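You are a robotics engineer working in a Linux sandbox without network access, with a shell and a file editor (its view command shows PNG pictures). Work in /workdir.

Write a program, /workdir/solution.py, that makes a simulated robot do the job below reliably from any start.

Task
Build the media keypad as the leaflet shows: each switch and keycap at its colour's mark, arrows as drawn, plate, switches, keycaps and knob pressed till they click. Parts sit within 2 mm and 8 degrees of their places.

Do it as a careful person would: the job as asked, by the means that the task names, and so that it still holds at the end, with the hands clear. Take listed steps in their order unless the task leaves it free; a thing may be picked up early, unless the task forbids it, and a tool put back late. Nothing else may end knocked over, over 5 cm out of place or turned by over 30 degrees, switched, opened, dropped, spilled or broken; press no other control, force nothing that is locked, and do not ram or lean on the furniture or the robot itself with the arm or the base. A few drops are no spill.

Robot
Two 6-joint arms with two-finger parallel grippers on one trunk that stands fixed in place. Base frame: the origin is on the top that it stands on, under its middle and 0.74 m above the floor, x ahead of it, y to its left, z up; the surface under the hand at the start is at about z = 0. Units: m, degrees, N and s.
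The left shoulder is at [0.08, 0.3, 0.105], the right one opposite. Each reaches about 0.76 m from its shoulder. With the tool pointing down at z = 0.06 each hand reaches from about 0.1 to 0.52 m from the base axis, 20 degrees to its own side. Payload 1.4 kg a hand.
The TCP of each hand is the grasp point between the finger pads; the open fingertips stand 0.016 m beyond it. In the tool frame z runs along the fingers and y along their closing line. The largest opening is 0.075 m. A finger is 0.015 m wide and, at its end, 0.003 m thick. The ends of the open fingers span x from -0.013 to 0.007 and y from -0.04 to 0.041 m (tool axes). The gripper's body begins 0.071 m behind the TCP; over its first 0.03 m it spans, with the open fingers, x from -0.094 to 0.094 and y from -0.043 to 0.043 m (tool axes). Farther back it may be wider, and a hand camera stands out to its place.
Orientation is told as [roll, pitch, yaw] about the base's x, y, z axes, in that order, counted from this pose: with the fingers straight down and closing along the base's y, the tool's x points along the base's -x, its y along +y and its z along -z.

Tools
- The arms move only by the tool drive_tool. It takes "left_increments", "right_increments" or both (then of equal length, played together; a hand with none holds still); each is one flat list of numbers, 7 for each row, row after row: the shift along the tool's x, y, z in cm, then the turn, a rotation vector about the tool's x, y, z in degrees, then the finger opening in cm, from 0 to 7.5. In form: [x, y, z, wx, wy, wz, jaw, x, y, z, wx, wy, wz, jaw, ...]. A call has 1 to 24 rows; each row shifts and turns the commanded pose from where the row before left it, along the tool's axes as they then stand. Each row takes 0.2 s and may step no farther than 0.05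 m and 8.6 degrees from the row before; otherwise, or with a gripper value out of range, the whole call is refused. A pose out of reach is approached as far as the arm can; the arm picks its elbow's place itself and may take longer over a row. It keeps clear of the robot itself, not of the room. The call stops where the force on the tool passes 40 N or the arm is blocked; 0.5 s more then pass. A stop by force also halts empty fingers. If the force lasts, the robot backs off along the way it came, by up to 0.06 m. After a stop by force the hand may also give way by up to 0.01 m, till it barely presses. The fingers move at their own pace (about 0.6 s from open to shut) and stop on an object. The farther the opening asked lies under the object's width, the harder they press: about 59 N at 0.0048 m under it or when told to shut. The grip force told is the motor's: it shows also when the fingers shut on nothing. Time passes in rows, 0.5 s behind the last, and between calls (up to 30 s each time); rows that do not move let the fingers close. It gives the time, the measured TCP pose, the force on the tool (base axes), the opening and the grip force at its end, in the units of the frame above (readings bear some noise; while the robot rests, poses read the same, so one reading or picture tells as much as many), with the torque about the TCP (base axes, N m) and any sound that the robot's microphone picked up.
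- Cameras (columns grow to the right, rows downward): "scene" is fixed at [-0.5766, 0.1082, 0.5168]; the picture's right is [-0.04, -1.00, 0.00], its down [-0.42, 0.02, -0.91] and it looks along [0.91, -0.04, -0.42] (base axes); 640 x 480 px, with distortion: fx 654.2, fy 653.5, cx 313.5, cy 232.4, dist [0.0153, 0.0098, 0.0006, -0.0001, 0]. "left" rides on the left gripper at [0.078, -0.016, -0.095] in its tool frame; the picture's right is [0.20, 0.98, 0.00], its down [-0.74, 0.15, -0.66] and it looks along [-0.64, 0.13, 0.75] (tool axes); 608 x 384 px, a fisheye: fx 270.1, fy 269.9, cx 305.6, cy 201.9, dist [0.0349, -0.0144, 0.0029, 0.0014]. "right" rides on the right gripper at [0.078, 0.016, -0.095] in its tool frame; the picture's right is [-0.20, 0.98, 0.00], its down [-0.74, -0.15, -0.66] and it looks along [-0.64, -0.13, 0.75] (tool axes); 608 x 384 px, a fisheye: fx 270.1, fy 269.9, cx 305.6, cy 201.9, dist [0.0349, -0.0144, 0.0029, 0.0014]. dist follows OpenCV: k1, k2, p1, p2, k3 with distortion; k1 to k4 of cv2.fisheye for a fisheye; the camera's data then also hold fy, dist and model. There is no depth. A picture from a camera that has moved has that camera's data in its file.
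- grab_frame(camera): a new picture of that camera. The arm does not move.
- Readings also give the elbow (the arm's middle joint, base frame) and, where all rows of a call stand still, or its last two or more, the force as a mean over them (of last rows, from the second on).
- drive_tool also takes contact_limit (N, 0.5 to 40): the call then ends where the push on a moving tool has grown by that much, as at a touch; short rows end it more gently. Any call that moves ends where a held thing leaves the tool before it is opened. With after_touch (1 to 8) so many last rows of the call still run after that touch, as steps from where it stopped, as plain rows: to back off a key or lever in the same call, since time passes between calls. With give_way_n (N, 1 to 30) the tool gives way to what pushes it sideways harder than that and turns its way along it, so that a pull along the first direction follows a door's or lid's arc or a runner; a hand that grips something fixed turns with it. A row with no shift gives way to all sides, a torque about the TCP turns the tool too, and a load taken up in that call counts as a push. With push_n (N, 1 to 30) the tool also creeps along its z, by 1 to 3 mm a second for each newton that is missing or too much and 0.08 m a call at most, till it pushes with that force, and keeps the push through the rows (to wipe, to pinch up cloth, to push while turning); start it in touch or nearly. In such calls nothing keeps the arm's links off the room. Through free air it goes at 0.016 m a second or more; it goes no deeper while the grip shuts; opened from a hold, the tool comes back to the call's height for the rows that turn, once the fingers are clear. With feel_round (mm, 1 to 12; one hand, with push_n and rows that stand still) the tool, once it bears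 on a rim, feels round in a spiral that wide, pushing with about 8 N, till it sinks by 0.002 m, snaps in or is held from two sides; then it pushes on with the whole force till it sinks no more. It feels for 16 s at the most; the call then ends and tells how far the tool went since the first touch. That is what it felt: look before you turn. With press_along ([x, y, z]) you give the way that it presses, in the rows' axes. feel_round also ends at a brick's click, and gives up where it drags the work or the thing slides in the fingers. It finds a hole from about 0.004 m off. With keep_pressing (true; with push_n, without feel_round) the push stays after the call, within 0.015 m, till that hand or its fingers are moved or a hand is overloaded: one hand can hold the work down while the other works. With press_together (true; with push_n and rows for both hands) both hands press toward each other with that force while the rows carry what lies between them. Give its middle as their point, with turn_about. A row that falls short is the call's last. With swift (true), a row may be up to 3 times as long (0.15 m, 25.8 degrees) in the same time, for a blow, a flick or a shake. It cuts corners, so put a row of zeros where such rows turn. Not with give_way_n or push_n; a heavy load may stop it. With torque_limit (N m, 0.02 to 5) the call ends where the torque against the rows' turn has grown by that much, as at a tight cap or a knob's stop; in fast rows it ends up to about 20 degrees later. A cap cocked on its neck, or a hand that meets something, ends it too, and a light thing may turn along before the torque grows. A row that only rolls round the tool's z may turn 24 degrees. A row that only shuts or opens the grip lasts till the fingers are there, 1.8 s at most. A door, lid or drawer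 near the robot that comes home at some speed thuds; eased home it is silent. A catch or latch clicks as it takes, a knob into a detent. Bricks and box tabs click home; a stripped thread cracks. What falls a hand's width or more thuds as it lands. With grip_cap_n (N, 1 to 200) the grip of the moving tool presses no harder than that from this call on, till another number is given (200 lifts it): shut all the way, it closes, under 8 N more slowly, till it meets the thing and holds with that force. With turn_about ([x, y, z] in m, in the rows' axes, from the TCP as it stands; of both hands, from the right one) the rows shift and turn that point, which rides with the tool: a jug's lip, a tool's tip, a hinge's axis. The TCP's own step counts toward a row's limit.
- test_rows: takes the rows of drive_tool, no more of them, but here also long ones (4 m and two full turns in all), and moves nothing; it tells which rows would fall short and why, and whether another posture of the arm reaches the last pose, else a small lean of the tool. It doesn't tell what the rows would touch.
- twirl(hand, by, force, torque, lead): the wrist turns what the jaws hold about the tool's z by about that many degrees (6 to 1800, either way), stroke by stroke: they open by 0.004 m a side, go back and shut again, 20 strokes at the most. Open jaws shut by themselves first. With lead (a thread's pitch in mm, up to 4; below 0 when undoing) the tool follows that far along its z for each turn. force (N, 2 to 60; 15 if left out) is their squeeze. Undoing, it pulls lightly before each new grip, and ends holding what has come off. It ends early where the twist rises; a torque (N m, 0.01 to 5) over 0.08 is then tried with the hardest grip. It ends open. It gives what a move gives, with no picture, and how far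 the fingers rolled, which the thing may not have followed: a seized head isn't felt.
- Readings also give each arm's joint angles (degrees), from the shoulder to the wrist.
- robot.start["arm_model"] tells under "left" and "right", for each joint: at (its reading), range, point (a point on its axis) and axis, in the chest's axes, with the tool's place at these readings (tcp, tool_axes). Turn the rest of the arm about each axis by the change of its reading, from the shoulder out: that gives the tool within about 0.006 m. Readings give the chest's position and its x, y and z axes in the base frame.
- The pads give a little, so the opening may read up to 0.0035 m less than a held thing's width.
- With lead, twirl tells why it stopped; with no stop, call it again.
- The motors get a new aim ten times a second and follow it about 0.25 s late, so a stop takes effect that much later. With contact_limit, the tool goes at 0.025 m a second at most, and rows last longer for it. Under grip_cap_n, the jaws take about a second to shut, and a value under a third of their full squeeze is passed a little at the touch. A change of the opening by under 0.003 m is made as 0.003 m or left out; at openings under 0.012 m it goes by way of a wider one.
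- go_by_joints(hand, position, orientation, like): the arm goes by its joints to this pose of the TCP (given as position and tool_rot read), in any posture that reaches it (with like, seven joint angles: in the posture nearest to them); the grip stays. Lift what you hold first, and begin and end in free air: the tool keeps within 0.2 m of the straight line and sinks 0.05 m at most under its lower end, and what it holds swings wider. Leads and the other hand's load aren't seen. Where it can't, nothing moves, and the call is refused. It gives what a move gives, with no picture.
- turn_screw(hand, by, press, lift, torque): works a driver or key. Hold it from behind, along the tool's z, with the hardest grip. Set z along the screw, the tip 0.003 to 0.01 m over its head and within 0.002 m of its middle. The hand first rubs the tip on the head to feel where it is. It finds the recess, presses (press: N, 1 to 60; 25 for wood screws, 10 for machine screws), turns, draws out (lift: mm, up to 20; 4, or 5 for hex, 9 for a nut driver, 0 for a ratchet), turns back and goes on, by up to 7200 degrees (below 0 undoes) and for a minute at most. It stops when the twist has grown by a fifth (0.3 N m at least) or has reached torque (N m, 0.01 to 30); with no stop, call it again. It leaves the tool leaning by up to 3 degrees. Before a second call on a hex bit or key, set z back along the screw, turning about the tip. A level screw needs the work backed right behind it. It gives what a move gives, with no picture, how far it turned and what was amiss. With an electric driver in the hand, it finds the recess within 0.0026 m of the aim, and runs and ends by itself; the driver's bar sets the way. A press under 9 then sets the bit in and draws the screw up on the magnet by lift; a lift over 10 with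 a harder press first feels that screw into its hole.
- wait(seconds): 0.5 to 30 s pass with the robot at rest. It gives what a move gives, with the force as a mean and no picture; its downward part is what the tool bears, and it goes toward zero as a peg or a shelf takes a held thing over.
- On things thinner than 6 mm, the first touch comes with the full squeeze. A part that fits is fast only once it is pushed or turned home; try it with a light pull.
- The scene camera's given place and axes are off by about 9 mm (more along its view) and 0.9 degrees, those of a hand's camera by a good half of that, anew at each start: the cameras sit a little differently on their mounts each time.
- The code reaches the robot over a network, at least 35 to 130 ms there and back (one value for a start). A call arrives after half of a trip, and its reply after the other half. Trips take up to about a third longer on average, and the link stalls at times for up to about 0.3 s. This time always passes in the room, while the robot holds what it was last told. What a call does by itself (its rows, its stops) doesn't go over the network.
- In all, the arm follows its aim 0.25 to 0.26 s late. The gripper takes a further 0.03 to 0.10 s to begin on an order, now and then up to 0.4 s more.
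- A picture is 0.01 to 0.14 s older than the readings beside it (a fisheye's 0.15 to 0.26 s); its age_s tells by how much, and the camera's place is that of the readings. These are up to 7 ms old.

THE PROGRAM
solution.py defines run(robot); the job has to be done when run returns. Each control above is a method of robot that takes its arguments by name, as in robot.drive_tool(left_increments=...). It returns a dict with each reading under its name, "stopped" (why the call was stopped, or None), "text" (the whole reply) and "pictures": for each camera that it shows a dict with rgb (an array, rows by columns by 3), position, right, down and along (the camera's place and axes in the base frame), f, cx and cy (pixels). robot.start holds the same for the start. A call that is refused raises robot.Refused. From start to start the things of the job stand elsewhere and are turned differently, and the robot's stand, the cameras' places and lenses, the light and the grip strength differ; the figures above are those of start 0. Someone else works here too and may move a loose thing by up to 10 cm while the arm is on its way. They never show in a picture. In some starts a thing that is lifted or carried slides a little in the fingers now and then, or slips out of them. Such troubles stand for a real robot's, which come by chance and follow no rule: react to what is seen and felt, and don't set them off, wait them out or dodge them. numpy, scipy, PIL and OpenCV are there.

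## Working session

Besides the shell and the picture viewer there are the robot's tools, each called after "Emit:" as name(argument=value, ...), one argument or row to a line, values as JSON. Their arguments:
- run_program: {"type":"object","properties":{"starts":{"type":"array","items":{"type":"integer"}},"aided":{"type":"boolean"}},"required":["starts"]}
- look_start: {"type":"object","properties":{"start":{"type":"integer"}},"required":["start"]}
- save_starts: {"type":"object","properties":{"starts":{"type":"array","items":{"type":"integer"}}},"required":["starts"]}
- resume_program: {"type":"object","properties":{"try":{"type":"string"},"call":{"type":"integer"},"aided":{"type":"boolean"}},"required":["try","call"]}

Start 0 reads:
time: 0.0
left_position: [0.3973, 0.2956, 0.1204]
left_tool_rot: [-0.4, 0.9, 0.1]
left_contact_force: [-0.2, -0.6, -1.1]
left_torque: [-0.01, -0.01, -0.02]
left_grip_width: 0.075
left_gripper_force: 0.1
left_joint angles: [0.5, 25.4, 0.0, 74.6, 80.9, 89.6, 0.5]
left_elbow: [0.193, 0.2989, 0.344]
right_position: [0.3067, -0.2965, 0.1249]
right_tool_rot: [0.3, 0.6, 0.1]
right_contact_force: [0.3, 1.1, 0.8]
right_torque: [-0.01, 0.01, -0.02]
right_grip_width: 0.075
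right_gripper_force: 0.0
right_joint angles: [0.6, 4.6, 0.0, 99.9, 76.1, 89.7, 0.5]
right_elbow: [0.1009, -0.2999, 0.3681]
chest position: [0.0001, -0.0001, 0.1048]
chest axes: [[1.0, 0.0, 0.0], [0.0, 1.0, 0.0], [0.0, 0.0, 1.0]]
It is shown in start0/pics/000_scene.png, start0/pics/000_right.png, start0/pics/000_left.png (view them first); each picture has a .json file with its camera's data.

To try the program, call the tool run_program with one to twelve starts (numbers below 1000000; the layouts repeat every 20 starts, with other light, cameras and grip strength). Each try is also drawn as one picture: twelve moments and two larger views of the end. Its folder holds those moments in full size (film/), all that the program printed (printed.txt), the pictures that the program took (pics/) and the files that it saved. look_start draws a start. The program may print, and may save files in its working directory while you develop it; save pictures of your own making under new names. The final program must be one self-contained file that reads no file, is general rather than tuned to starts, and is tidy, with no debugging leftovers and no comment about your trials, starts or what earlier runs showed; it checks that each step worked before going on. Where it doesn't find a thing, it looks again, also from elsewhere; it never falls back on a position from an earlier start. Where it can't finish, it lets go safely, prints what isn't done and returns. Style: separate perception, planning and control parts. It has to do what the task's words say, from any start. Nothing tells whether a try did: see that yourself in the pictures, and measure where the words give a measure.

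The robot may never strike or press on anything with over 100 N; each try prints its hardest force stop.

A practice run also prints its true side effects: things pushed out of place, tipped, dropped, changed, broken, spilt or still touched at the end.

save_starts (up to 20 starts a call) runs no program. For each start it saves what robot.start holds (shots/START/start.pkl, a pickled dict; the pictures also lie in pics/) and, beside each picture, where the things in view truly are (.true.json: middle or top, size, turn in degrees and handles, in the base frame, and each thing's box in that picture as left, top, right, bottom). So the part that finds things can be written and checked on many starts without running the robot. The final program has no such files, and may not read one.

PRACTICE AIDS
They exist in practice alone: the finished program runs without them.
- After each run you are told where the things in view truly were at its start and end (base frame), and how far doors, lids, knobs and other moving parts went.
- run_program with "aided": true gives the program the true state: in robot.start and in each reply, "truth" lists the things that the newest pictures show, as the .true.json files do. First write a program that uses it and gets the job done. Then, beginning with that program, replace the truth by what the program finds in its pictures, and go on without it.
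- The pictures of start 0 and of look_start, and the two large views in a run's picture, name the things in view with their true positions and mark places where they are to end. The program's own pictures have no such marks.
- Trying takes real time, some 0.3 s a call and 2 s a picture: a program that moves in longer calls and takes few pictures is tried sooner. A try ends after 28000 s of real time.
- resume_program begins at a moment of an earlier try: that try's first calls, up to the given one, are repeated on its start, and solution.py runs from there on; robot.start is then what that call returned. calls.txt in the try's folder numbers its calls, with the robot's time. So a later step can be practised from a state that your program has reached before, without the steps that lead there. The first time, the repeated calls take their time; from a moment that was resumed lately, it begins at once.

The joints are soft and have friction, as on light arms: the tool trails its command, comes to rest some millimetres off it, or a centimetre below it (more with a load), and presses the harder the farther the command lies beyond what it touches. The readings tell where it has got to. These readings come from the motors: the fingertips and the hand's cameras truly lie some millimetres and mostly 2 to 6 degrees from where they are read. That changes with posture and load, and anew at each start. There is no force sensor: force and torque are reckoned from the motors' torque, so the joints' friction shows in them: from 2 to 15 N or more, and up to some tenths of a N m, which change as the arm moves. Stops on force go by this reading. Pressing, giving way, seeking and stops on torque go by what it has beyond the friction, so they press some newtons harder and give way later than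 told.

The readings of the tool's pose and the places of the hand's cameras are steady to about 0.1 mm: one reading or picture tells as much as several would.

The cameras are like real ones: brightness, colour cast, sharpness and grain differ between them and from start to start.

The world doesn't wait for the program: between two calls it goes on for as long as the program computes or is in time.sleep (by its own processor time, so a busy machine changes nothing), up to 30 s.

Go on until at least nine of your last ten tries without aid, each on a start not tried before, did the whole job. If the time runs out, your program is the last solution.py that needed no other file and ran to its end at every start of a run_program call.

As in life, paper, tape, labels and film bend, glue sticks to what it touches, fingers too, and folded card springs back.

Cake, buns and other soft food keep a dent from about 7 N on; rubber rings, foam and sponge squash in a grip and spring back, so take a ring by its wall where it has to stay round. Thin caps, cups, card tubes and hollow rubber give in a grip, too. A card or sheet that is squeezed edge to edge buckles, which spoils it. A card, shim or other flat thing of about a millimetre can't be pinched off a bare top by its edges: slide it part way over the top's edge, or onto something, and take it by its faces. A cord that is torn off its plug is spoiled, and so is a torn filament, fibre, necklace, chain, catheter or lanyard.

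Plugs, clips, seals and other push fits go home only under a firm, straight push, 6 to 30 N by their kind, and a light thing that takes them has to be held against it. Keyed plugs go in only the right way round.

```bash
cd /workdir; ls -laR . | head -50; cat start0/pics/*.json; nproc; free -g; python3 -c "import cv2, scipy, numpy; print(cv2.__version__, scipy.__version__, numpy.__version__)"; pip list 2>/dev/null
```

```text
.:
total 16
drwxr-xr-x  4 agent agent 4096 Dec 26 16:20 .
drwxr-xr-x 22 root  root  4096 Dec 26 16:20 ..
drwxr-xr-x  2 agent agent 4096 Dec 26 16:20 pics
drwxr-xr-x  3 agent agent 4096 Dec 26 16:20 start0

./pics:
total 8
drwxr-xr-x 2 agent agent 4096 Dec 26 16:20 .
drwxr-xr-x 4 agent agent 4096 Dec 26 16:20 ..

./start0:
total 12
drwxr-xr-x 3 agent agent 4096 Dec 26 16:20 .
drwxr-xr-x 4 agent agent 4096 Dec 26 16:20 ..
drwxr-xr-x 2 agent agent 4096 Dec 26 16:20 pics

./start0/pics:
total 1040
drwxr-xr-x 2 agent agent   4096 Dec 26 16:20 .
drwxr-xr-x 3 agent agent   4096 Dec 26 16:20 ..
-rw-r--r-- 1 agent agent    275 Jan  1  1970 000_left.json
-rw-r--r-- 1 agent agent 261288 Jan  1  1970 000_left.png
-rw-r--r-- 1 agent agent    275 Jan  1  1970 000_right.json
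-rw-r--r-- 1 agent agent 291036 Jan  1  1970 000_right.png
-rw-r--r-- 1 agent agent    277 Jan  1  1970 000_scene.json
-rw-r--r-- 1 agent agent 486074 Jan  1  1970 000_scene.png
{"position": [0.3202, 0.2795, 0.2167], "right": [-0.2035, 0.9791, -0.0026], "down": [0.7488, 0.1573, 0.6439], "along": [0.6308, 0.1291, -0.7651], "f": 270.1, "cx": 305.6, "cy": 201.9, "fy": 269.9, "dist": [0.0349, -0.0144, 0.0029, 0.0014], "model": "fisheye", "age_s": 0.187}{"position": [0.2297, -0.2806, 0.2211], "right": [0.2019, 0.9794, 0.0037], "down": [0.7462, -0.1563, 0.6471], "along": [0.6343, -0.128, -0.7624], "f": 270.1, "cx": 305.6, "cy": 201.9, "fy": 269.9, "dist": [0.0349, -0.0144, 0.0029, 0.0014], "model": "fisheye", "age_s": 0.231}{"position": [-0.5766, 0.1082, 0.5168], "right": [-0.0403, -0.9992, 0.0], "down": [-0.4212, 0.017, -0.9068], "along": [0.9061, -0.0365, -0.4215], "f": 654.2, "cx": 313.5, "cy": 232.4, "fy": 653.5, "dist": [0.0153, 0.0098, 0.0006, -0.0001, 0], "model": "radial", "age_s": 0.096}2
               total        used        free      shared  buff/cache   available
Mem:               3           0           3           0           0           3
Swap:              0           0           0
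4.12.0 1.16.1 2.3.5
```

View /workdir/start0/pics/000_scene.png

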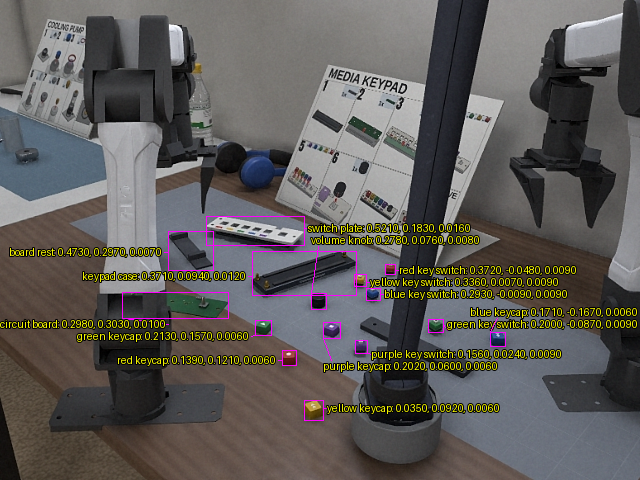

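View /workdir/start0/pics/000_right.png

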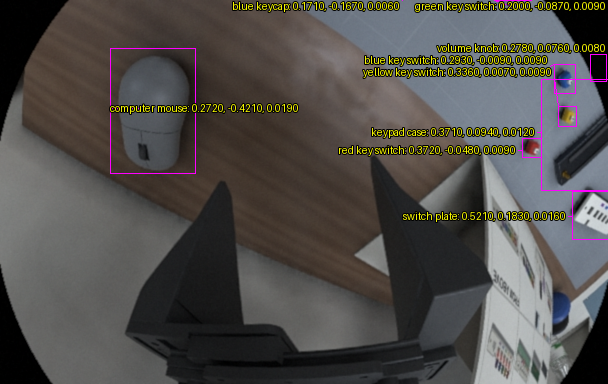

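View /workdir/start0/pics/000_left.png

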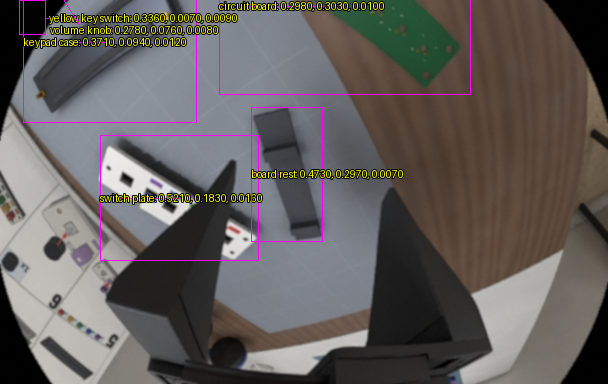

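Emit:
save_starts(
  starts=[0,1,2,3,4,5,6,7,8,9,10,11,12,13,14,15,16,17,18,19],
)

```text
shots/0: start.pkl, pics/000_scene.true.json, pics/000_right.true.json, pics/000_left.true.json
shots/1: start.pkl, pics/000_scene.true.json, pics/000_right.true.json, pics/000_left.true.json
shots/2: start.pkl, pics/000_scene.true.json, pics/000_right.true.json, pics/000_left.true.json
shots/3: start.pkl, pics/000_scene.true.json, pics/000_right.true.json, pics/000_left.true.json
shots/4: start.pkl, pics/000_scene.true.json, pics/000_right.true.json, pics/000_left.true.json
shots/5: start.pkl, pics/000_scene.true.json, pics/000_right.true.json, pics/000_left.true.json
shots/6: start.pkl, pics/000_scene.true.json, pics/000_right.true.json, pics/000_left.true.json
shots/7: start.pkl, pics/000_scene.true.json, pics/000_right.true.json, pics/000_left.true.json
shots/8: start.pkl, pics/000_scene.true.json, pics/000_right.true.json, pics/000_left.true.json
shots/9: start.pkl, pics/000_scene.true.json, pics/000_right.true.json, pics/000_left.true.json
shots/10: start.pkl, pics/000_scene.true.json, pics/000_right.true.json, pics/000_left.true.json
shots/11: start.pkl, pics/000_scene.true.json, pics/000_right.true.json, pics/000_left.true.json
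shots/12: start.pkl, pics/000_scene.true.json, pics/000_right.true.json, pics/000_left.true.json
shots/13: start.pkl, pics/000_scene.true.json, pics/000_right.true.json, pics/000_left.true.json
shots/14: start.pkl, pics/000_scene.true.json, pics/000_right.true.json, pics/000_left.true.json
shots/15: start.pkl, pics/000_scene.true.json, pics/000_right.true.json, pics/000_left.true.json
shots/16: start.pkl, pics/000_scene.true.json, pics/000_right.true.json, pics/000_left.true.json
shots/17: start.pkl, pics/000_scene.true.json, pics/000_right.true.json, pics/000_left.true.json
shots/18: start.pkl, pics/000_scene.true.json, pics/000_right.true.json, pics/000_left.true.json
shots/19: start.pkl, pics/000_scene.true.json, pics/000_right.true.json, pics/000_left.true.json
```

```bash
cd /workdir; ls -R shots/0; cat shots/0/pics/000_scene.true.json; echo; python3 -c "
import pickle
d=pickle.load(open('shots/0/start.pkl','rb'))
for k,v in d.items():
    if k=='pictures':
        for c,p in v.items(): print(c,{a:(b if a!='rgb' else b.shape) for a,b in p.items()})
    else: print(k,':',v)
"
```

```text
shots/0:
pics
start.pkl

shots/0/pics:
000_left.json
000_left.png
000_left.true.json
000_right.json
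000_right.png
000_right.true.json
000_scene.json
000_scene.png
000_scene.true.json
{"time_s": 0.0, "things": [{"name": "keypad case", "centre": [0.371, 0.094, 0.012], "size": [0.176, 0.046, 0.024], "yaw": -58.0, "tilt": 0, "foot_top_z": [0.0, 0.024], "box": [252, 251, 356, 295]}, {"name": "circuit board", "centre": [0.298, 0.303, 0.01], "size": [0.176, 0.048, 0.02], "yaw": -109.0, "tilt": 0, "foot_top_z": [0.0, 0.02], "box": [122, 292, 228, 318]}, {"name": "switch plate", "centre": [0.521, 0.183, 0.016], "size": [0.178, 0.052, 0.005], "yaw": -116.0, "tilt": 0, "foot_top_z": [0.014, 0.019], "box": [206, 216, 304, 245]}, {"name": "red key switch", "centre": [0.372, -0.048, 0.009], "size": [0.016, 0.016, 0.019], "yaw": 75.0, "tilt": 0, "foot_top_z": [0.0, 0.019], "box": [385, 264, 395, 274]}, {"name": "yellow key switch", "centre": [0.336, 0.007, 0.009], "size": [0.016, 0.016, 0.019], "yaw": -16.0, "tilt": 0, "foot_top_z": [0.0, 0.019], "box": [354, 274, 366, 286]}, {"name": "green key switch", "centre": [0.2, -0.087, 0.009], "size": [0.016, 0.016, 0.019], "yaw": -148.0, "tilt": 0, "foot_top_z": [0.0, 0.019], "box": [428, 319, 443, 332]}, {"name": "blue key switch", "centre": [0.293, -0.009, 0.009], "size": [0.016, 0.016, 0.019], "yaw": -56.0, "tilt": 0, "foot_top_z": [0.0, 0.019], "box": [366, 288, 380, 300]}, {"name": "purple key switch", "centre": [0.156, 0.024, 0.009], "size": [0.016, 0.016, 0.019], "yaw": 88.0, "tilt": 0, "foot_top_z": [0.0, 0.019], "box": [355, 340, 367, 353]}, {"name": "red keycap", "centre": [0.139, 0.121, 0.006], "size": [0.018, 0.018, 0.012], "yaw": -179.0, "tilt": 0, "foot_top_z": [0.0, 0.012], "box": [282, 350, 296, 365]}, {"name": "yellow keycap", "centre": [0.035, 0.092, 0.006], "size": [0.018, 0.018, 0.012], "yaw": -155.0, "tilt": 0, "foot_top_z":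 [0.0, 0.012], "box": [304, 400, 323, 420]}, {"name": "green keycap", "centre": [0.213, 0.157, 0.006], "size": [0.018, 0.018, 0.012], "yaw": -26.0, "tilt": 0, "foot_top_z": [0.0, 0.012], "box": [255, 320, 271, 335]}, {"name": "blue keycap", "centre": [0.171, -0.167, 0.006], "size": [0.018, 0.018, 0.012], "yaw": 175.0, "tilt": 0, "foot_top_z": [0.0, 0.012], "box": [490, 332, 505, 346]}, {"name": "purple keycap", "centre": [0.202, 0.06, 0.006], "size": [0.018, 0.018, 0.012], "yaw": -126.0, "tilt": 0, "foot_top_z": [0.0, 0.012], "box": [323, 322, 340, 338]}, {"name": "volume knob", "centre": [0.278, 0.076, 0.008], "size": [0.022, 0.022, 0.016], "yaw": -132.0, "tilt": 0, "foot_top_z": [0.0, 0.016], "box": [311, 293, 326, 309]}, {"name": "board rest", "centre": [0.473, 0.297, 0.007], "size": [0.15, 0.03, 0.014], "yaw": -153.0, "tilt": 0, "foot_top_z": [0.0, 0.014], "box": [168, 231, 213, 270]}, {"name": "computer mouse", "centre": [0.272, -0.421, 0.019], "size": [0.063, 0.112, 0.038], "yaw": -120.0, "tilt": 0, "foot_top_z": [0.0, 0.038]}]}
stopped : None
text : time: 0.0
left_position: [0.3973, 0.2956, 0.1204]
left_tool_rot: [-0.4, 0.9, 0.1]
left_contact_force: [-0.2, -0.6, -1.1]
left_torque: [-0.01, -0.01, -0.02]
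left_grip_width: 0.075
left_gripper_force: 0.1
left_joint angles: [0.5, 25.4, 0.0, 74.6, 80.9, 89.6, 0.5]
left_elbow: [0.193, 0.2989, 0.344]
right_position: [0.3067, -0.2965, 0.1249]
right_tool_rot: [0.3, 0.6, 0.1]
right_contact_force: [0.3, 1.1, 0.8]
right_torque: [-0.01, 0.01, -0.02]
right_grip_width: 0.075
right_gripper_force: 0.0
right_joint angles: [0.6, 4.6, 0.0, 99.9, 76.1, 89.7, 0.5]
right_elbow: [0.1009, -0.2999, 0.3681]
chest position: [0.0001, -0.0001, 0.1048]
chest axes: [[1.0, 0.0, 0.0], [0.0, 1.0, 0.0], [0.0, 0.0, 1.0]]
time : 0.0
left_position : [0.3973, 0.2956, 0.1204]
left_tool_rot : [-0.4, 0.9, 0.1]
left_contact_force : [-0.2, -0.6, -1.1]
left_torque : [-0.01, -0.01, -0.02]
left_grip_width : 0.075
left_gripper_force : 0.1
left_joint angles : [0.5, 25.4, 0.0, 74.6, 80.9, 89.6, 0.5]
left_elbow : [0.193, 0.2989, 0.344]
right_position : [0.3067, -0.2965, 0.1249]
right_tool_rot : [0.3, 0.6, 0.1]
right_contact_force : [0.3, 1.1, 0.8]
right_torque : [-0.01, 0.01, -0.02]
right_grip_width : 0.075
right_gripper_force : 0.0
right_joint angles : [0.6, 4.6, 0.0, 99.9, 76.1, 89.7, 0.5]
right_elbow : [0.1009, -0.2999, 0.3681]
chest position : [0.0001, -0.0001, 0.1048]
chest axes : [[1.0, 0.0, 0.0], [0.0, 1.0, 0.0], [0.0, 0.0, 1.0]]
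scene {'position': array([-0.5766,  0.1082,  0.5168]), 'right': array([-0.0403, -0.9992,  0.    ]), 'down': array([-0.4212,  0.017 , -0.9068]), 'along': array([ 0.9061, -0.0365, -0.4215]), 'f': 654.2, 'cx': 313.5, 'cy': 232.4, 'fy': 653.5, 'dist': array([ 0.0153,  0.0098,  0.0006, -0.0001,  0.    ]), 'model': 'radial', 'age_s': 0.096, 'rgb': (480, 640, 3)}
right {'position': array([ 0.2297, -0.2806,  0.2211]), 'right': array([0.2019, 0.9794, 0.0037]), 'down': array([ 0.7462, -0.1563,  0.6471]), 'along': array([ 0.6343, -0.128 , -0.7624]), 'f': 270.1, 'cx': 305.6, 'cy': 201.9, 'fy': 269.9, 'dist': array([ 0.0349, -0.0144,  0.0029,  0.0014]), 'model': 'fisheye', 'age_s': 0.231, 'rgb': (384, 608, 3)}
left {'position': array([0.3202, 0.2795, 0.2167]), 'right': array([-0.2035,  0.9791, -0.0026]), 'down': array([0.7488, 0.1573, 0.6439]), 'along': array([ 0.6308,  0.1291, -0.7651]), 'f': 270.1, 'cx': 305.6, 'cy': 201.9, 'fy': 269.9, 'dist': array([ 0.0349, -0.0144,  0.0029,  0.0014]), 'model': 'fisheye', 'age_s': 0.187, 'rgb': (384, 608, 3)}
arm_model : {'left': {'at': [0.46, 25.39, 0.0, 74.6, 80.88, 89.59, 0.52], 'range': [[-148.0, 173.0], [-88.0, 118.0], [0.0, 0.0], [2.0, 175.0], [-88.0, 88.0], [2.0, 178.0], [-118.0, 118.0]], 'point': [[0.06, 0.3, -0.0409], [0.08, 0.2998, 0.0], [0.08, 0.2998, 0.0], [0.1932, 0.2989, 0.2385], [0.4449, 0.2969, 0.2551], [0.4832, 0.2966, 0.1805], [0.4432, 0.2967, 0.1458]], 'axis': [[0.0, 0.0, -1.0], [0.008, 1.0, 0.0], [0.0, 0.0, 0.0], [0.008, 1.0, 0.0], [0.008, 1.0, 0.0], [0.9999, -0.008, -0.0153], [0.0154, 0.007, 0.9999]], 'slides': [False, False, False, False, False, False, False], 'tcp': [0.3972, 0.2957, 0.0155], 'tool_axes': [[-0.9999, -0.0011, 0.0154], [-0.0012, 1.0, -0.0069], [-0.0154, -0.007, -0.9999]]}, 'right': {'at': [0.57, 4.58, 0.0, 99.92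, 76.12, 89.68, 0.48], 'range': [[-148.0, 173.0], [-88.0, 118.0], [0.0, 0.0], [2.0, 175.0], [-88.0, 88.0], [2.0, 178.0], [-118.0, 118.0]], 'point': [[0.06, -0.3, -0.0409], [0.08, -0.2998, 0.0], [0.08, -0.2998, 0.0], [0.1011, -0.2996, 0.2632], [0.3533, -0.2971, 0.2599], [0.392, -0.2967, 0.1855], [0.3521, -0.2969, 0.1507]], 'axis': [[0.0, 0.0, 1.0], [-0.0099, 1.0, 0.0], [0.0, 0.0, 0.0], [-0.0099, 1.0, 0.0], [-0.0099, 1.0, 0.0], [-0.9999, -0.0099, 0.0109], [-0.0109, 0.0055, -0.9999]], 'slides': [False, False, False, False, False, False, False], 'tcp': [0.3067, -0.2963, 0.0201], 'tool_axes': [[-0.9999, -0.0015, 0.0109], [-0.0015, 1.0, 0.0055], [-0.0109, 0.0055, -0.9999]]}}
```

```bash
cd /workdir; mkdir -p v; python3 -c "
import cv2, numpy as np
for g in range(5):
    ims=[cv2.imread(f'shots/{g*4+i}/pics/000_scene.png') for i in range(4)]
    cv2.imwrite(f'v/sc{g}.png', np.vstack([np.hstack(ims[:2]),np.hstack(ims[2:])]))
im=cv2.imread('shots/0/pics/000_scene.png')
cv2.imwrite('v/leaf.png', cv2.resize(im[50:290,260:520],None,fx=4.5,fy=4.5,interpolation=cv2.INTER_CUBIC))
"
```

```text
(no output)
```

View /workdir/v/sc0.png

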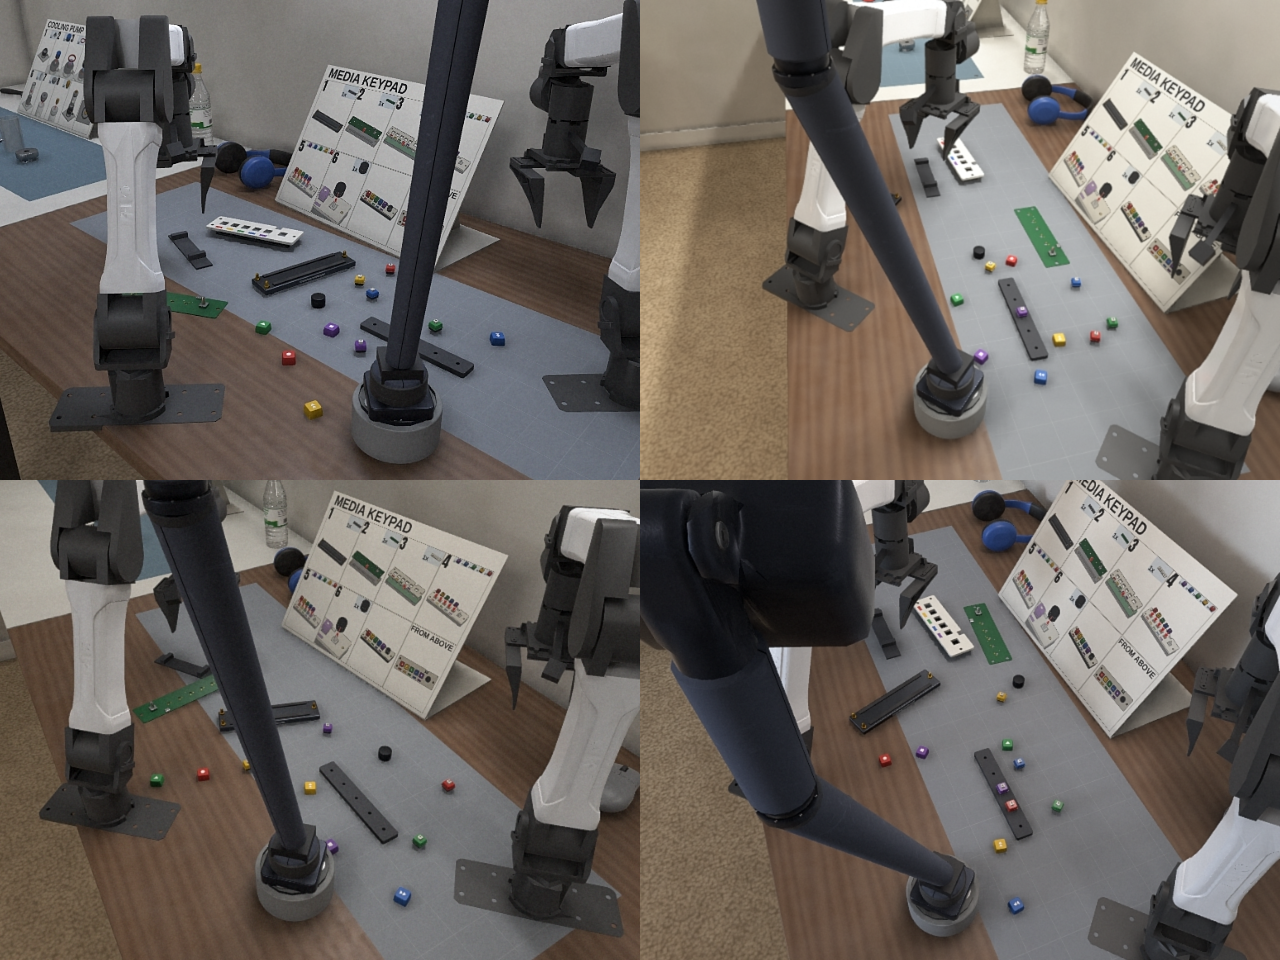

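View /workdir/v/leaf.png

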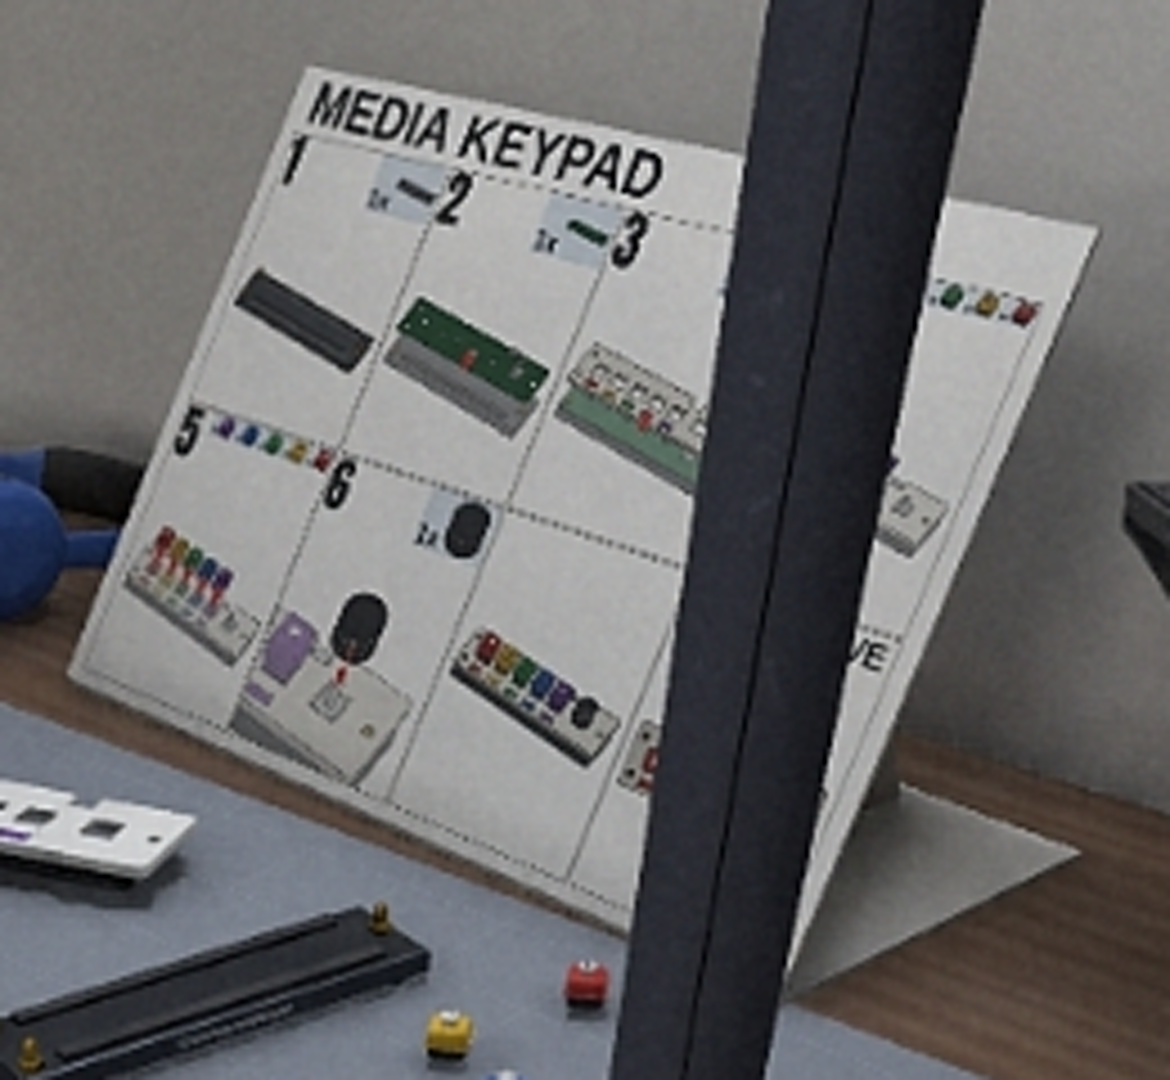

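View /workdir/v/sc1.png

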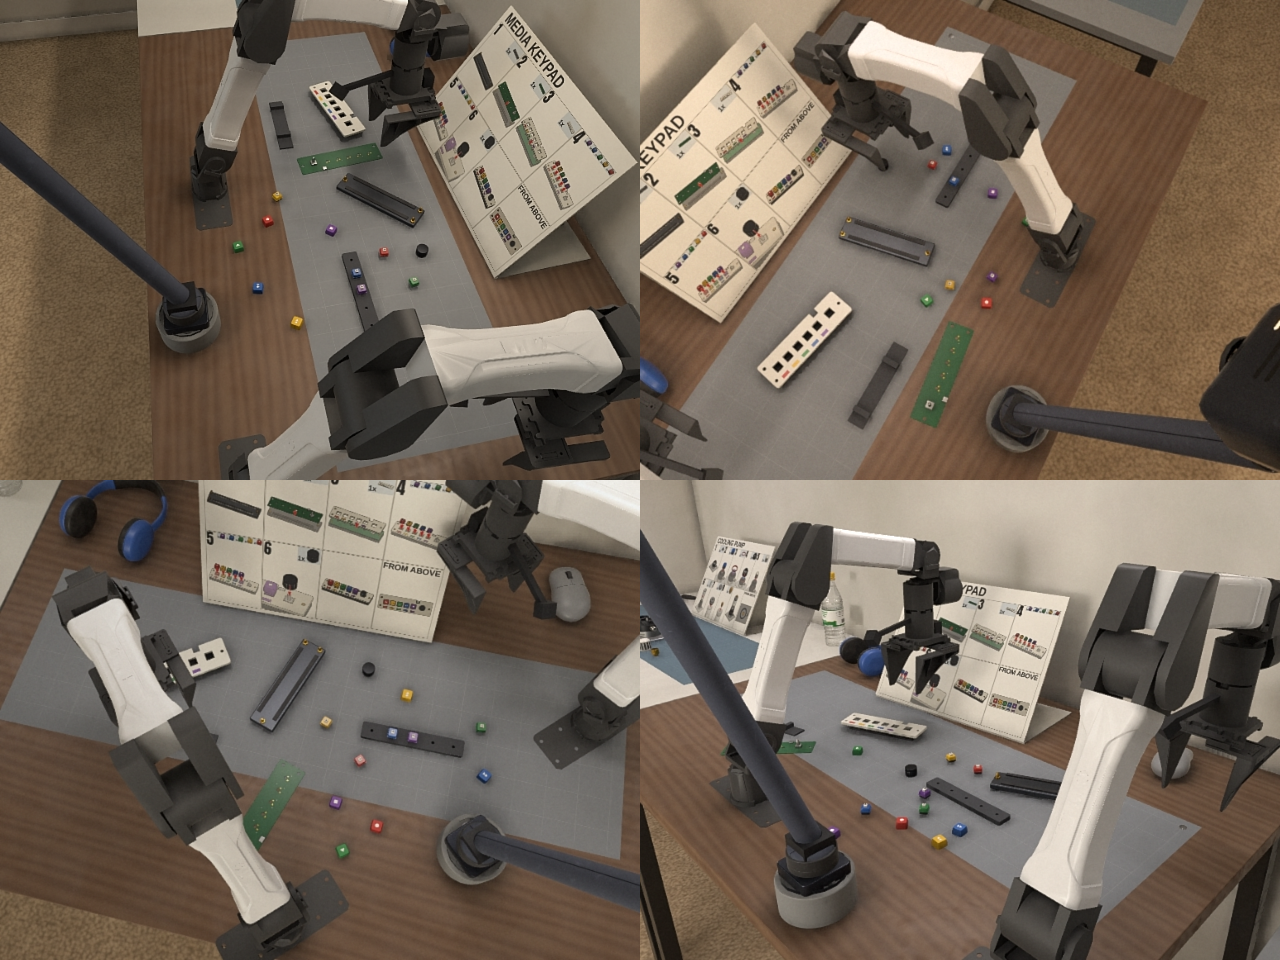

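View /workdir/v/sc2.png

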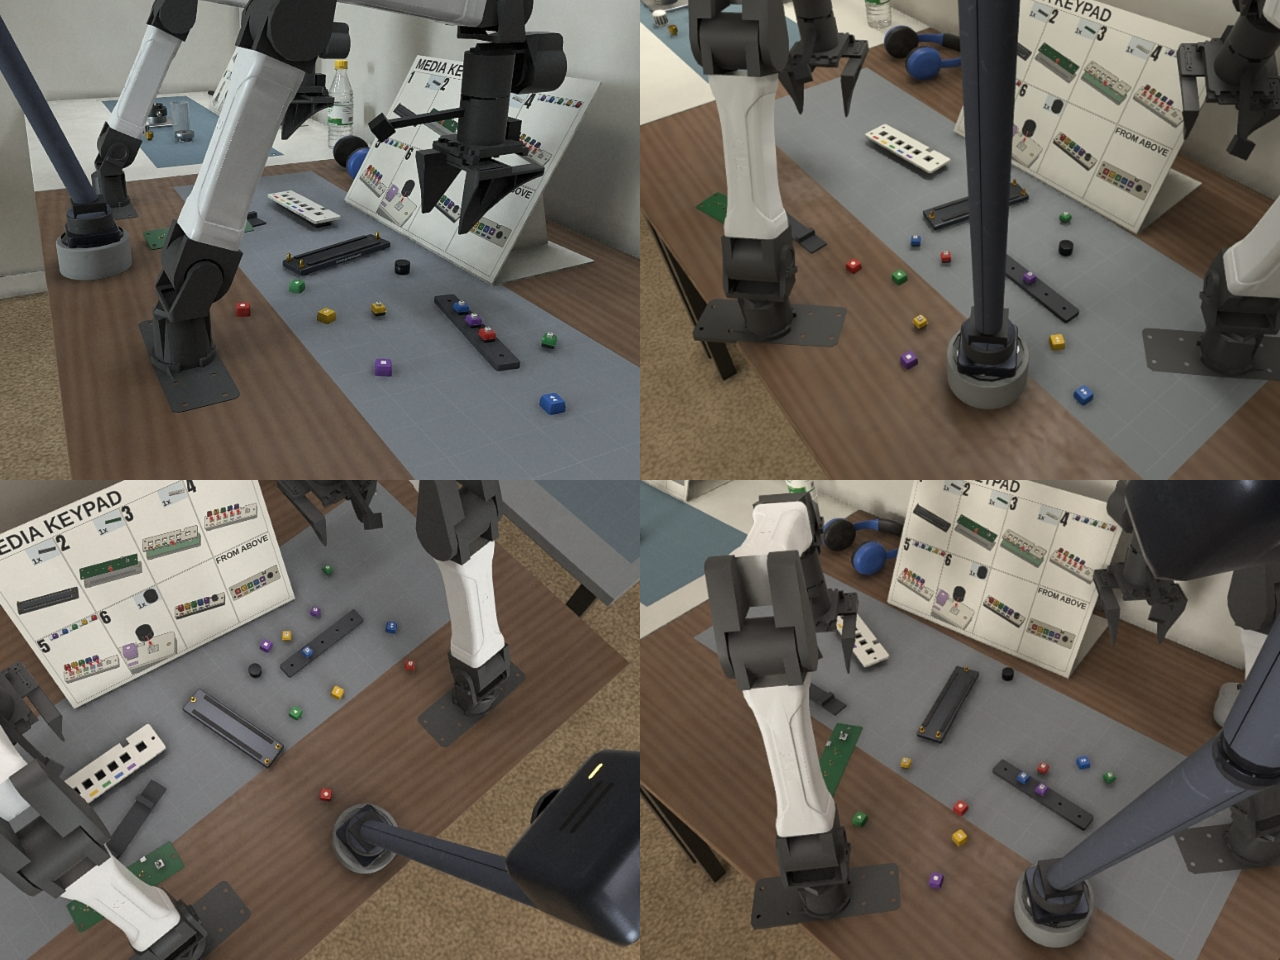

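```bash
cd /workdir; cat > truth.py <<'E'
import json,glob
def things(s):
    d={}
    for f in sorted(glob.glob(f'shots/{s}/pics/*.true.json')):
        for t in json.load(open(f))['things']:
            d.setdefault(t['name'],t)
    return d
E
python3 -c "
from truth import *
import pickle, numpy as np
import matplotlib
" ; python3 -c "
from truth import *
import pickle, numpy as np
for s in range(20):
    d=things(s)
    st=pickle.load(open(f'shots/{s}/start.pkl','rb'))
    print(s, 'L',st['left_position'],'R',st['right_position'],'cam',st['scene']['position'])
    print('   ',' | '.join(f\"{k.replace('key switch','sw').replace('keycap','cap')} {t['centre'][0]*1000:.0f},{t['centre'][1]*1000:.0f},{t['centre'][2]*1000:.0f}@{t['yaw']:.0f}\"+('T' if t['tilt'] else '') for k,t in d.items()))
"
```

```text
Traceback (most recent call last):
  File "<string>", line 4, in <module>
    import matplotlib
ModuleNotFoundError: No module named 'matplotlib'
Traceback (most recent call last):
  File "<string>", line 7, in <module>
    print(s, 'L',st['left_position'],'R',st['right_position'],'cam',st['scene']['position'])
                                                                    ~~^^^^^^^^^
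KeyError: 'scene'
```

```bash
cd /workdir; python3 -c "
from truth import *
import pickle, numpy as np
for s in range(20):
    d=things(s)
    st=pickle.load(open(f'shots/{s}/start.pkl','rb'))
    print(s, 'L',st['left_position'],'R',st['right_position'],'cam',st['pictures']['scene']['position'])
    print('   ',' | '.join(f\"{k.replace('key switch','sw').replace('keycap','cap').replace('keypad ','').replace('circuit ','').replace('switch ','').replace('volume ','')} {t['centre'][0]*1000:.0f},{t['centre'][1]*1000:.0f},{t['centre'][2]*1000:.0f}@{t['yaw']:.0f}\"+('T' if t['tilt'] else '') for k,t in d.items()))
"
```

```text
0 L [0.3973, 0.2956, 0.1204] R [0.3067, -0.2965, 0.1249] cam [-0.5766  0.1082  0.5168]
    case 371,94,12@-58 | board 298,303,10@-109 | plate 521,183,16@-116 | red sw 372,-48,9@75 | yellow sw 336,7,9@-16 | green sw 200,-87,9@-148 | blue sw 293,-9,9@-56 | purple sw 156,24,9@88 | red cap 139,121,6@-179 | yellow cap 35,92,6@-155 | green cap 213,157,6@-26 | blue cap 171,-167,6@175 | purple cap 202,60,6@-126 | knob 278,76,8@-132 | board rest 473,297,7@-153 | computer mouse 272,-421,19@-120
1 L [0.3958, 0.2958, 0.1203] R [0.2983, -0.2429, 0.1265] cam [-0.3581 -0.2118  0.6732]
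    case 322,419,12@95 | board 405,45,10@-134 | plate 542,308,16@-129 | red sw 217,-132,9@-70 | yellow sw 268,81,9@179 | green sw 258,-146,9@-144 | blue sw 312,-63,9@32 | purple sw 197,-15,14@-135 | red cap 305,57,6@98 | yellow cap 184,-86,6@-142 | green cap 172,92,6@-32 | blue cap 106,-90,6@109 | purple cap 92,2,6@83 | knob 291,117,8@-123 | board rest 452,339,7@-135 | computer mouse 307,-386,19@-120
2 L [0.3953, 0.2964, 0.1201] R [0.3056, -0.2964, 0.1257] cam [-0.403  -0.1245  0.6336]
    case 318,135,12@-65 | board 336,310,12@143T | plate 504,280,16@-135 | red sw 220,-182,9@-47 | yellow sw 190,129,9@38 | green sw 104,-149,9@-38 | purple sw 306,26,9@98 | red cap 156,193,6@26 | yellow cap 168,22,6@-165 | green cap 127,258,6@11 | blue cap 15,-137,6@-109 | purple cap 67,-31,6@-131 | knob 268,-78,8@-50 | board rest 428,339,7@-105 | plate rest 504,280,7@-135 | computer mouse 272,-421,19@-120
3 L [0.3971, 0.2965, 0.1098] R [0.3054, -0.2969, 0.1256] cam [-0.2665 -0.14    0.7925]
    case 298,229,12@-25 | board 537,144,10@40 | plate 507,231,16@-129 | red sw 173,-39,14@-135 | yellow sw 380,54,9@91 | green sw 205,-105,9@176 | blue sw 256,-23,9@44 | purple sw 197,-15,14@-135 | red cap 176,186,6@-136 | yellow cap 108,-45,6@-146 | green cap 287,8,6@21 | blue cap 32,-97,6@142 | purple cap 215,136,6@-179 | knob 429,39,8@17 | board rest 452,339,7@-135 | computer mouse 307,-386,19@-120
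4 L [0.3948, 0.2965, 0.1152] R [0.3974, -0.2961, 0.1206] cam [ 0.1027 -0.4819  0.8661]
    case 385,205,12@134 | board 335,335,10@-175 | plate 358,474,16@-76 | red sw 358,80,9@-97 | yellow sw 188,248,9@-153 | green sw 393,8,9@-172 | blue sw 296,41,14@-89 | purple sw 297,7,14@-89 | red cap 161,194,6@107 | yellow cap 175,-30,6@-123 | green cap 97,145,6@100 | blue cap 121,50,6@-105 | purple cap 275,150,6@51 | knob 428,70,8@34 | plate rest 358,474,7@-76 | leaflet 626,204,133@-88
5 L [0.3956, 0.2956, 0.115] R [0.3978, -0.2957, 0.1205] cam [0.0258 0.1488 1.0423]
    case 352,-171,12@-170 | board 144,-10,10@97 | plate 378,53,16@-102 | red sw 356,-352,9@93 | yellow sw 208,-151,9@-159 | green sw 140,-328,9@170 | blue sw 300,-337,14@-90 | purple sw 148,-201,9@84 | red cap 134,-153,6@-154 | green cap 230,-107,6@158 | blue cap 348,-396,6@-64 | purple cap 224,-354,6@112 | knob 442,-306,8@175 | holder 300,-371,4@-90 | headphones 630,284,37@-102 | plate rest 378,53,7@-102
6 L [0.3983, 0.296, 0.114] R [0.2975, -0.2432, 0.1272] cam [0.0093 0.2524 0.9482]
    case 389,93,12@117 | board 221,238,10@118 | plate 514,241,16@-99 | red sw 209,64,9@0 | yellow sw 295,76,9@-154 | green sw 151,-137,9@-128 | blue sw 219,-6,14@-134 | purple sw 195,-30,14@-134 | red cap 107,100,6@-49 | yellow cap 264,-68,6@133 | green cap 103,166,6@173 | blue cap 82,-93,6@-165 | purple cap 173,134,6@129 | knob 339,-38,8@-18 | board rest 416,303,7@-135 | plate rest 514,241,7@-99
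7 L [0.3965, 0.2957, 0.116] R [0.3977, -0.2956, 0.1211] cam [-0.2782 -0.5457  0.5201]
    case 413,-42,12@115 | board 167,445,10@-43 | plate 371,341,16@-69 | red sw 381,80,9@136 | yellow sw 378,146,9@-20 | green sw 228,52,9@36 | blue sw 163,118,9@-136 | purple sw 260,87,9@-84 | red cap 182,52,6@-46 | yellow cap 190,-25,6@-96 | green cap 277,302,6@-49 | blue cap 232,-25,6@-80 | purple cap 91,105,6@-76 | knob 296,164,8@-44 | plate rest 371,341,7@-69 | leaflet 600,315,133@-84
8 L [0.3984, 0.2956, 0.1165] R [0.3952, -0.2959, 0.1226] cam [-0.0637 -0.9553  0.4007]
    case 338,-114,12@15 | board 171,61,16@6T | plate 366,95,16@-83 | red sw 379,-416,14@-101 | yellow sw 302,-303,9@-97 | green sw 440,-447,9@127 | blue sw 391,-349,14@-101 | purple sw 385,-383,14@-101 | red cap 151,-228,6@71 | yellow cap 239,-286,6@25 | green cap 238,-193,6@132 | blue cap 363,-537,6@83 | purple cap 246,-416,6@-28 | knob 398,-199,8@101 | holder 385,-383,4@-101 | headphones 630,284,37@-102
9 L [0.3991, 0.2956, 0.1428] R [0.3091, -0.2966, 0.1818] cam [-0.4654 -0.0047  0.6442]
    case 331,39,12@122 | board 269,422,12@-121T | plate 478,179,16@-128 | red sw 200,74,9@-167 | yellow sw 71,95,9@-46 | green sw 309,-106,9@137 | blue sw 232,125,9@95 | purple sw 162,-50,14@-135 | red cap 173,210,6@-36 | yellow cap 56,-88,6@-166 | green cap 156,138,6@136 | blue cap -22,-118,6@-140 | purple cap 10,101,6@-139 | knob 237,-105,8@75 | plate rest 478,179,7@-128 | board rest 256,331,7@-129
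10 L [0.3949, 0.2961, 0.1156] R [0.3978, -0.2962, 0.121] cam [-0.0552  0.1713  1.0032]
    case 276,43,12@15 | board 182,320,10@-97 | plate 344,234,16@-92 | red sw 171,-257,9@42 | yellow sw 348,-131,9@49 | green sw 404,-272,9@-177 | blue sw 300,-137,14@-90 | purple sw 353,-199,9@27 | red cap 93,-1,6@-49 | yellow cap 213,-130,6@-68 | green cap 230,-53,6@108 | blue cap 245,-283,6@128 | purple cap 358,-93,6@-159 | knob 332,-48,8@159 | plate rest 344,234,7@-92 | board rest 254,262,7@-71
11 L [0.3936, 0.2958, 0.1166] R [0.3876, -0.2201, 0.1216] cam [-0.3082  0.1455  0.7601]
    case 386,95,12@-29 | board 281,299,10@-20 | plate 581,253,16@-156 | red sw 223,-37,9@144 | yellow sw 262,178,9@-21 | green sw 192,-135,9@23 | blue sw 205,-2,14@-137 | purple sw 181,-25,14@-137 | red cap 170,101,6@134 | yellow cap 120,109,6@-149 | green cap 170,253,6@-34 | blue cap 229,-104,6@-83 | purple cap 59,149,6@-113 | knob 441,-20,8@131 | board rest 452,339,7@-135 | computer mouse 307,-386,19@-120
12 L [0.3984, 0.2962, 0.1201] R [0.3062, -0.296, 0.1254] cam [-0.7249 -0.0133  0.9146]
    case 365,137,12@-128 | board 293,293,10@-74 | plate 537,278,16@-152 | red sw 234,-108,9@81 | yellow sw 239,87,9@153 | green sw 184,-81,9@56 | blue sw 288,-4,9@18 | purple sw 224,-47,9@129 | red cap 160,79,6@70 | yellow cap 82,111,6@-166 | green cap 196,115,6@10 | purple cap 147,147,6@-113 | knob 351,33,8@-113 | board rest 452,339,7@-135 | computer mouse 307,-386,19@-120 | plate rest 537,278,7@-152
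13 L [0.3977, 0.296, 0.1061] R [0.3864, -0.2208, 0.1218] cam [-0.1677 -0.0505  0.8532]
    case 361,101,12@105 | board 307,351,20@-18T | plate 530,216,16@-111 | red sw 219,-82,9@66 | green sw 125,-63,8@-7T | blue sw 270,-104,9@48 | purple sw 205,-2,14@-136 | red cap 213,165,6@-36 | yellow cap 100,-77,6@-132 | blue cap 97,3,6@-88 | knob 328,-45,8@166 | board rest 370,358,7@-127 | plate rest 530,216,7@-111 | computer mouse 307,-386,19@-120 | holder 205,-2,4@-136 | leaflet 641,-15,133@-135
14 L [0.3972, 0.297, 0.1216] R [0.3975, -0.296, 0.1206] cam [-0.0473  0.0387  1.022 ]
    case 254,52,12@-174 | board 251,199,20@88T | plate 308,268,16@-79 | red sw 356,-239,14@-98 | yellow sw 371,-138,14@-98 | green sw 179,-302,9@79 | blue sw 182,-32,9@18 | purple sw 361,-205,14@-98 | red cap 249,-129,6@-17 | yellow cap 163,-184,6@-105 | green cap 305,-157,6@15 | blue cap 365,-357,6@163 | purple cap 244,-196,6@-128 | knob 247,-28,8@63 | plate rest 308,268,7@-79 | holder 361,-205,4@-98
15 L [0.3051, 0.2965, 0.1281] R [0.3979, -0.2963, 0.1205] cam [ 0.7307 -1.2795  0.478 ]
    case 290,-115,12@-42 | board 204,-146,10@-39 | plate 226,107,16@-29 | red sw 484,-114,9@-129 | yellow sw 355,-47,9@-153 | green sw 523,-310,14@-45 | blue sw 457,-31,9@-75 | purple sw 474,-262,14@-45 | red cap 336,-319,6@50 | yellow cap 363,-392,6@106 | green cap 390,-245,6@151 | blue cap 409,-443,6@-15 | purple cap 377,-338,6@113 | knob 371,10,8@-160 | holder 474,-262,4@-45 | headphones 245,434,37@-57
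16 L [0.3958, 0.2956, 0.1202] R [0.3061, -0.296, 0.1257] cam [-0.5261  0.2451  0.5347]
    case 256,178,12@106 | board 381,410,18@128T | plate 526,168,16@-136 | red sw 226,-147,9@54 | yellow sw 289,-61,9@-129 | green sw 44,-133,9@36 | blue sw 186,-26,14@-135 | purple sw 260,-104,9@175 | red cap 142,77,6@166 | yellow cap 70,-83,6@-111 | green cap 180,49,6@156 | blue cap -50,-68,6@-9 | purple cap 123,126,6@65 | knob 354,39,8@-118 | board rest 330,351,7@-154 | computer mouse 272,-421,19@-120
17 L [0.3976, 0.2953, 0.1295] R [0.3986, -0.296, 0.1273] cam [-0.0268 -0.073   0.9824]
    case 427,112,12@92 | board 115,19,18@107T | plate 362,341,16@-62 | red sw 411,-169,9@84 | yellow sw 275,150,9@-98 | green sw 369,-196,9@-33 | blue sw 364,50,9@165 | purple sw 366,2,9@97 | red cap 107,-13,6@113 | yellow cap 358,-129,6@17 | green cap 301,116,6@93 | blue cap 203,-203,6@-88 | purple cap 193,-65,6@-154 | knob 422,-38,8@105 | plate rest 362,341,7@-62 | leaflet 579,194,133@-93
18 L [0.3977, 0.2958, 0.1145] R [0.3977, -0.2961, 0.1204] cam [-0.2737 -0.3309  0.8146]
    case 318,272,12@-166 | board 153,466,13@-20T | plate 339,474,16@-91 | red sw 451,10,9@-80 | yellow sw 374,154,9@-7 | green sw 389,-6,9@-130 | blue sw 335,189,9@-39 | purple sw 356,104,9@-109 | red cap 238,94,6@-78 | yellow cap 157,23,6@-77 | green cap 144,180,6@92 | blue cap 306,-106,6@-52 | purple cap 201,31,6@-94 | knob 429,188,8@170 | leaflet 611,258,133@-90 | plate rest 339,474,7@-91
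19 L [0.388, 0.2202, 0.1049] R [0.3977, -0.2958, 0.1206] cam [ 0.7918 -0.9035  0.4161]
    case 227,-217,12@52 | board 282,-18,10@111 | plate 171,-21,16@-36 | red sw 514,-250,9@-43 | yellow sw 360,-262,9@98 | green sw 519,-430,9@38 | blue sw 535,-187,9@-100 | purple sw 474,-333,14@-45 | red cap 368,-427,6@3 | yellow cap 333,-394,6@-74 | green cap 296,-257,6@1 | blue cap 419,-492,6@-16 | purple cap 401,-339,6@164 | knob 412,-229,8@41 | holder 474,-333,4@-45 | headphones 245,363,37@-57
```

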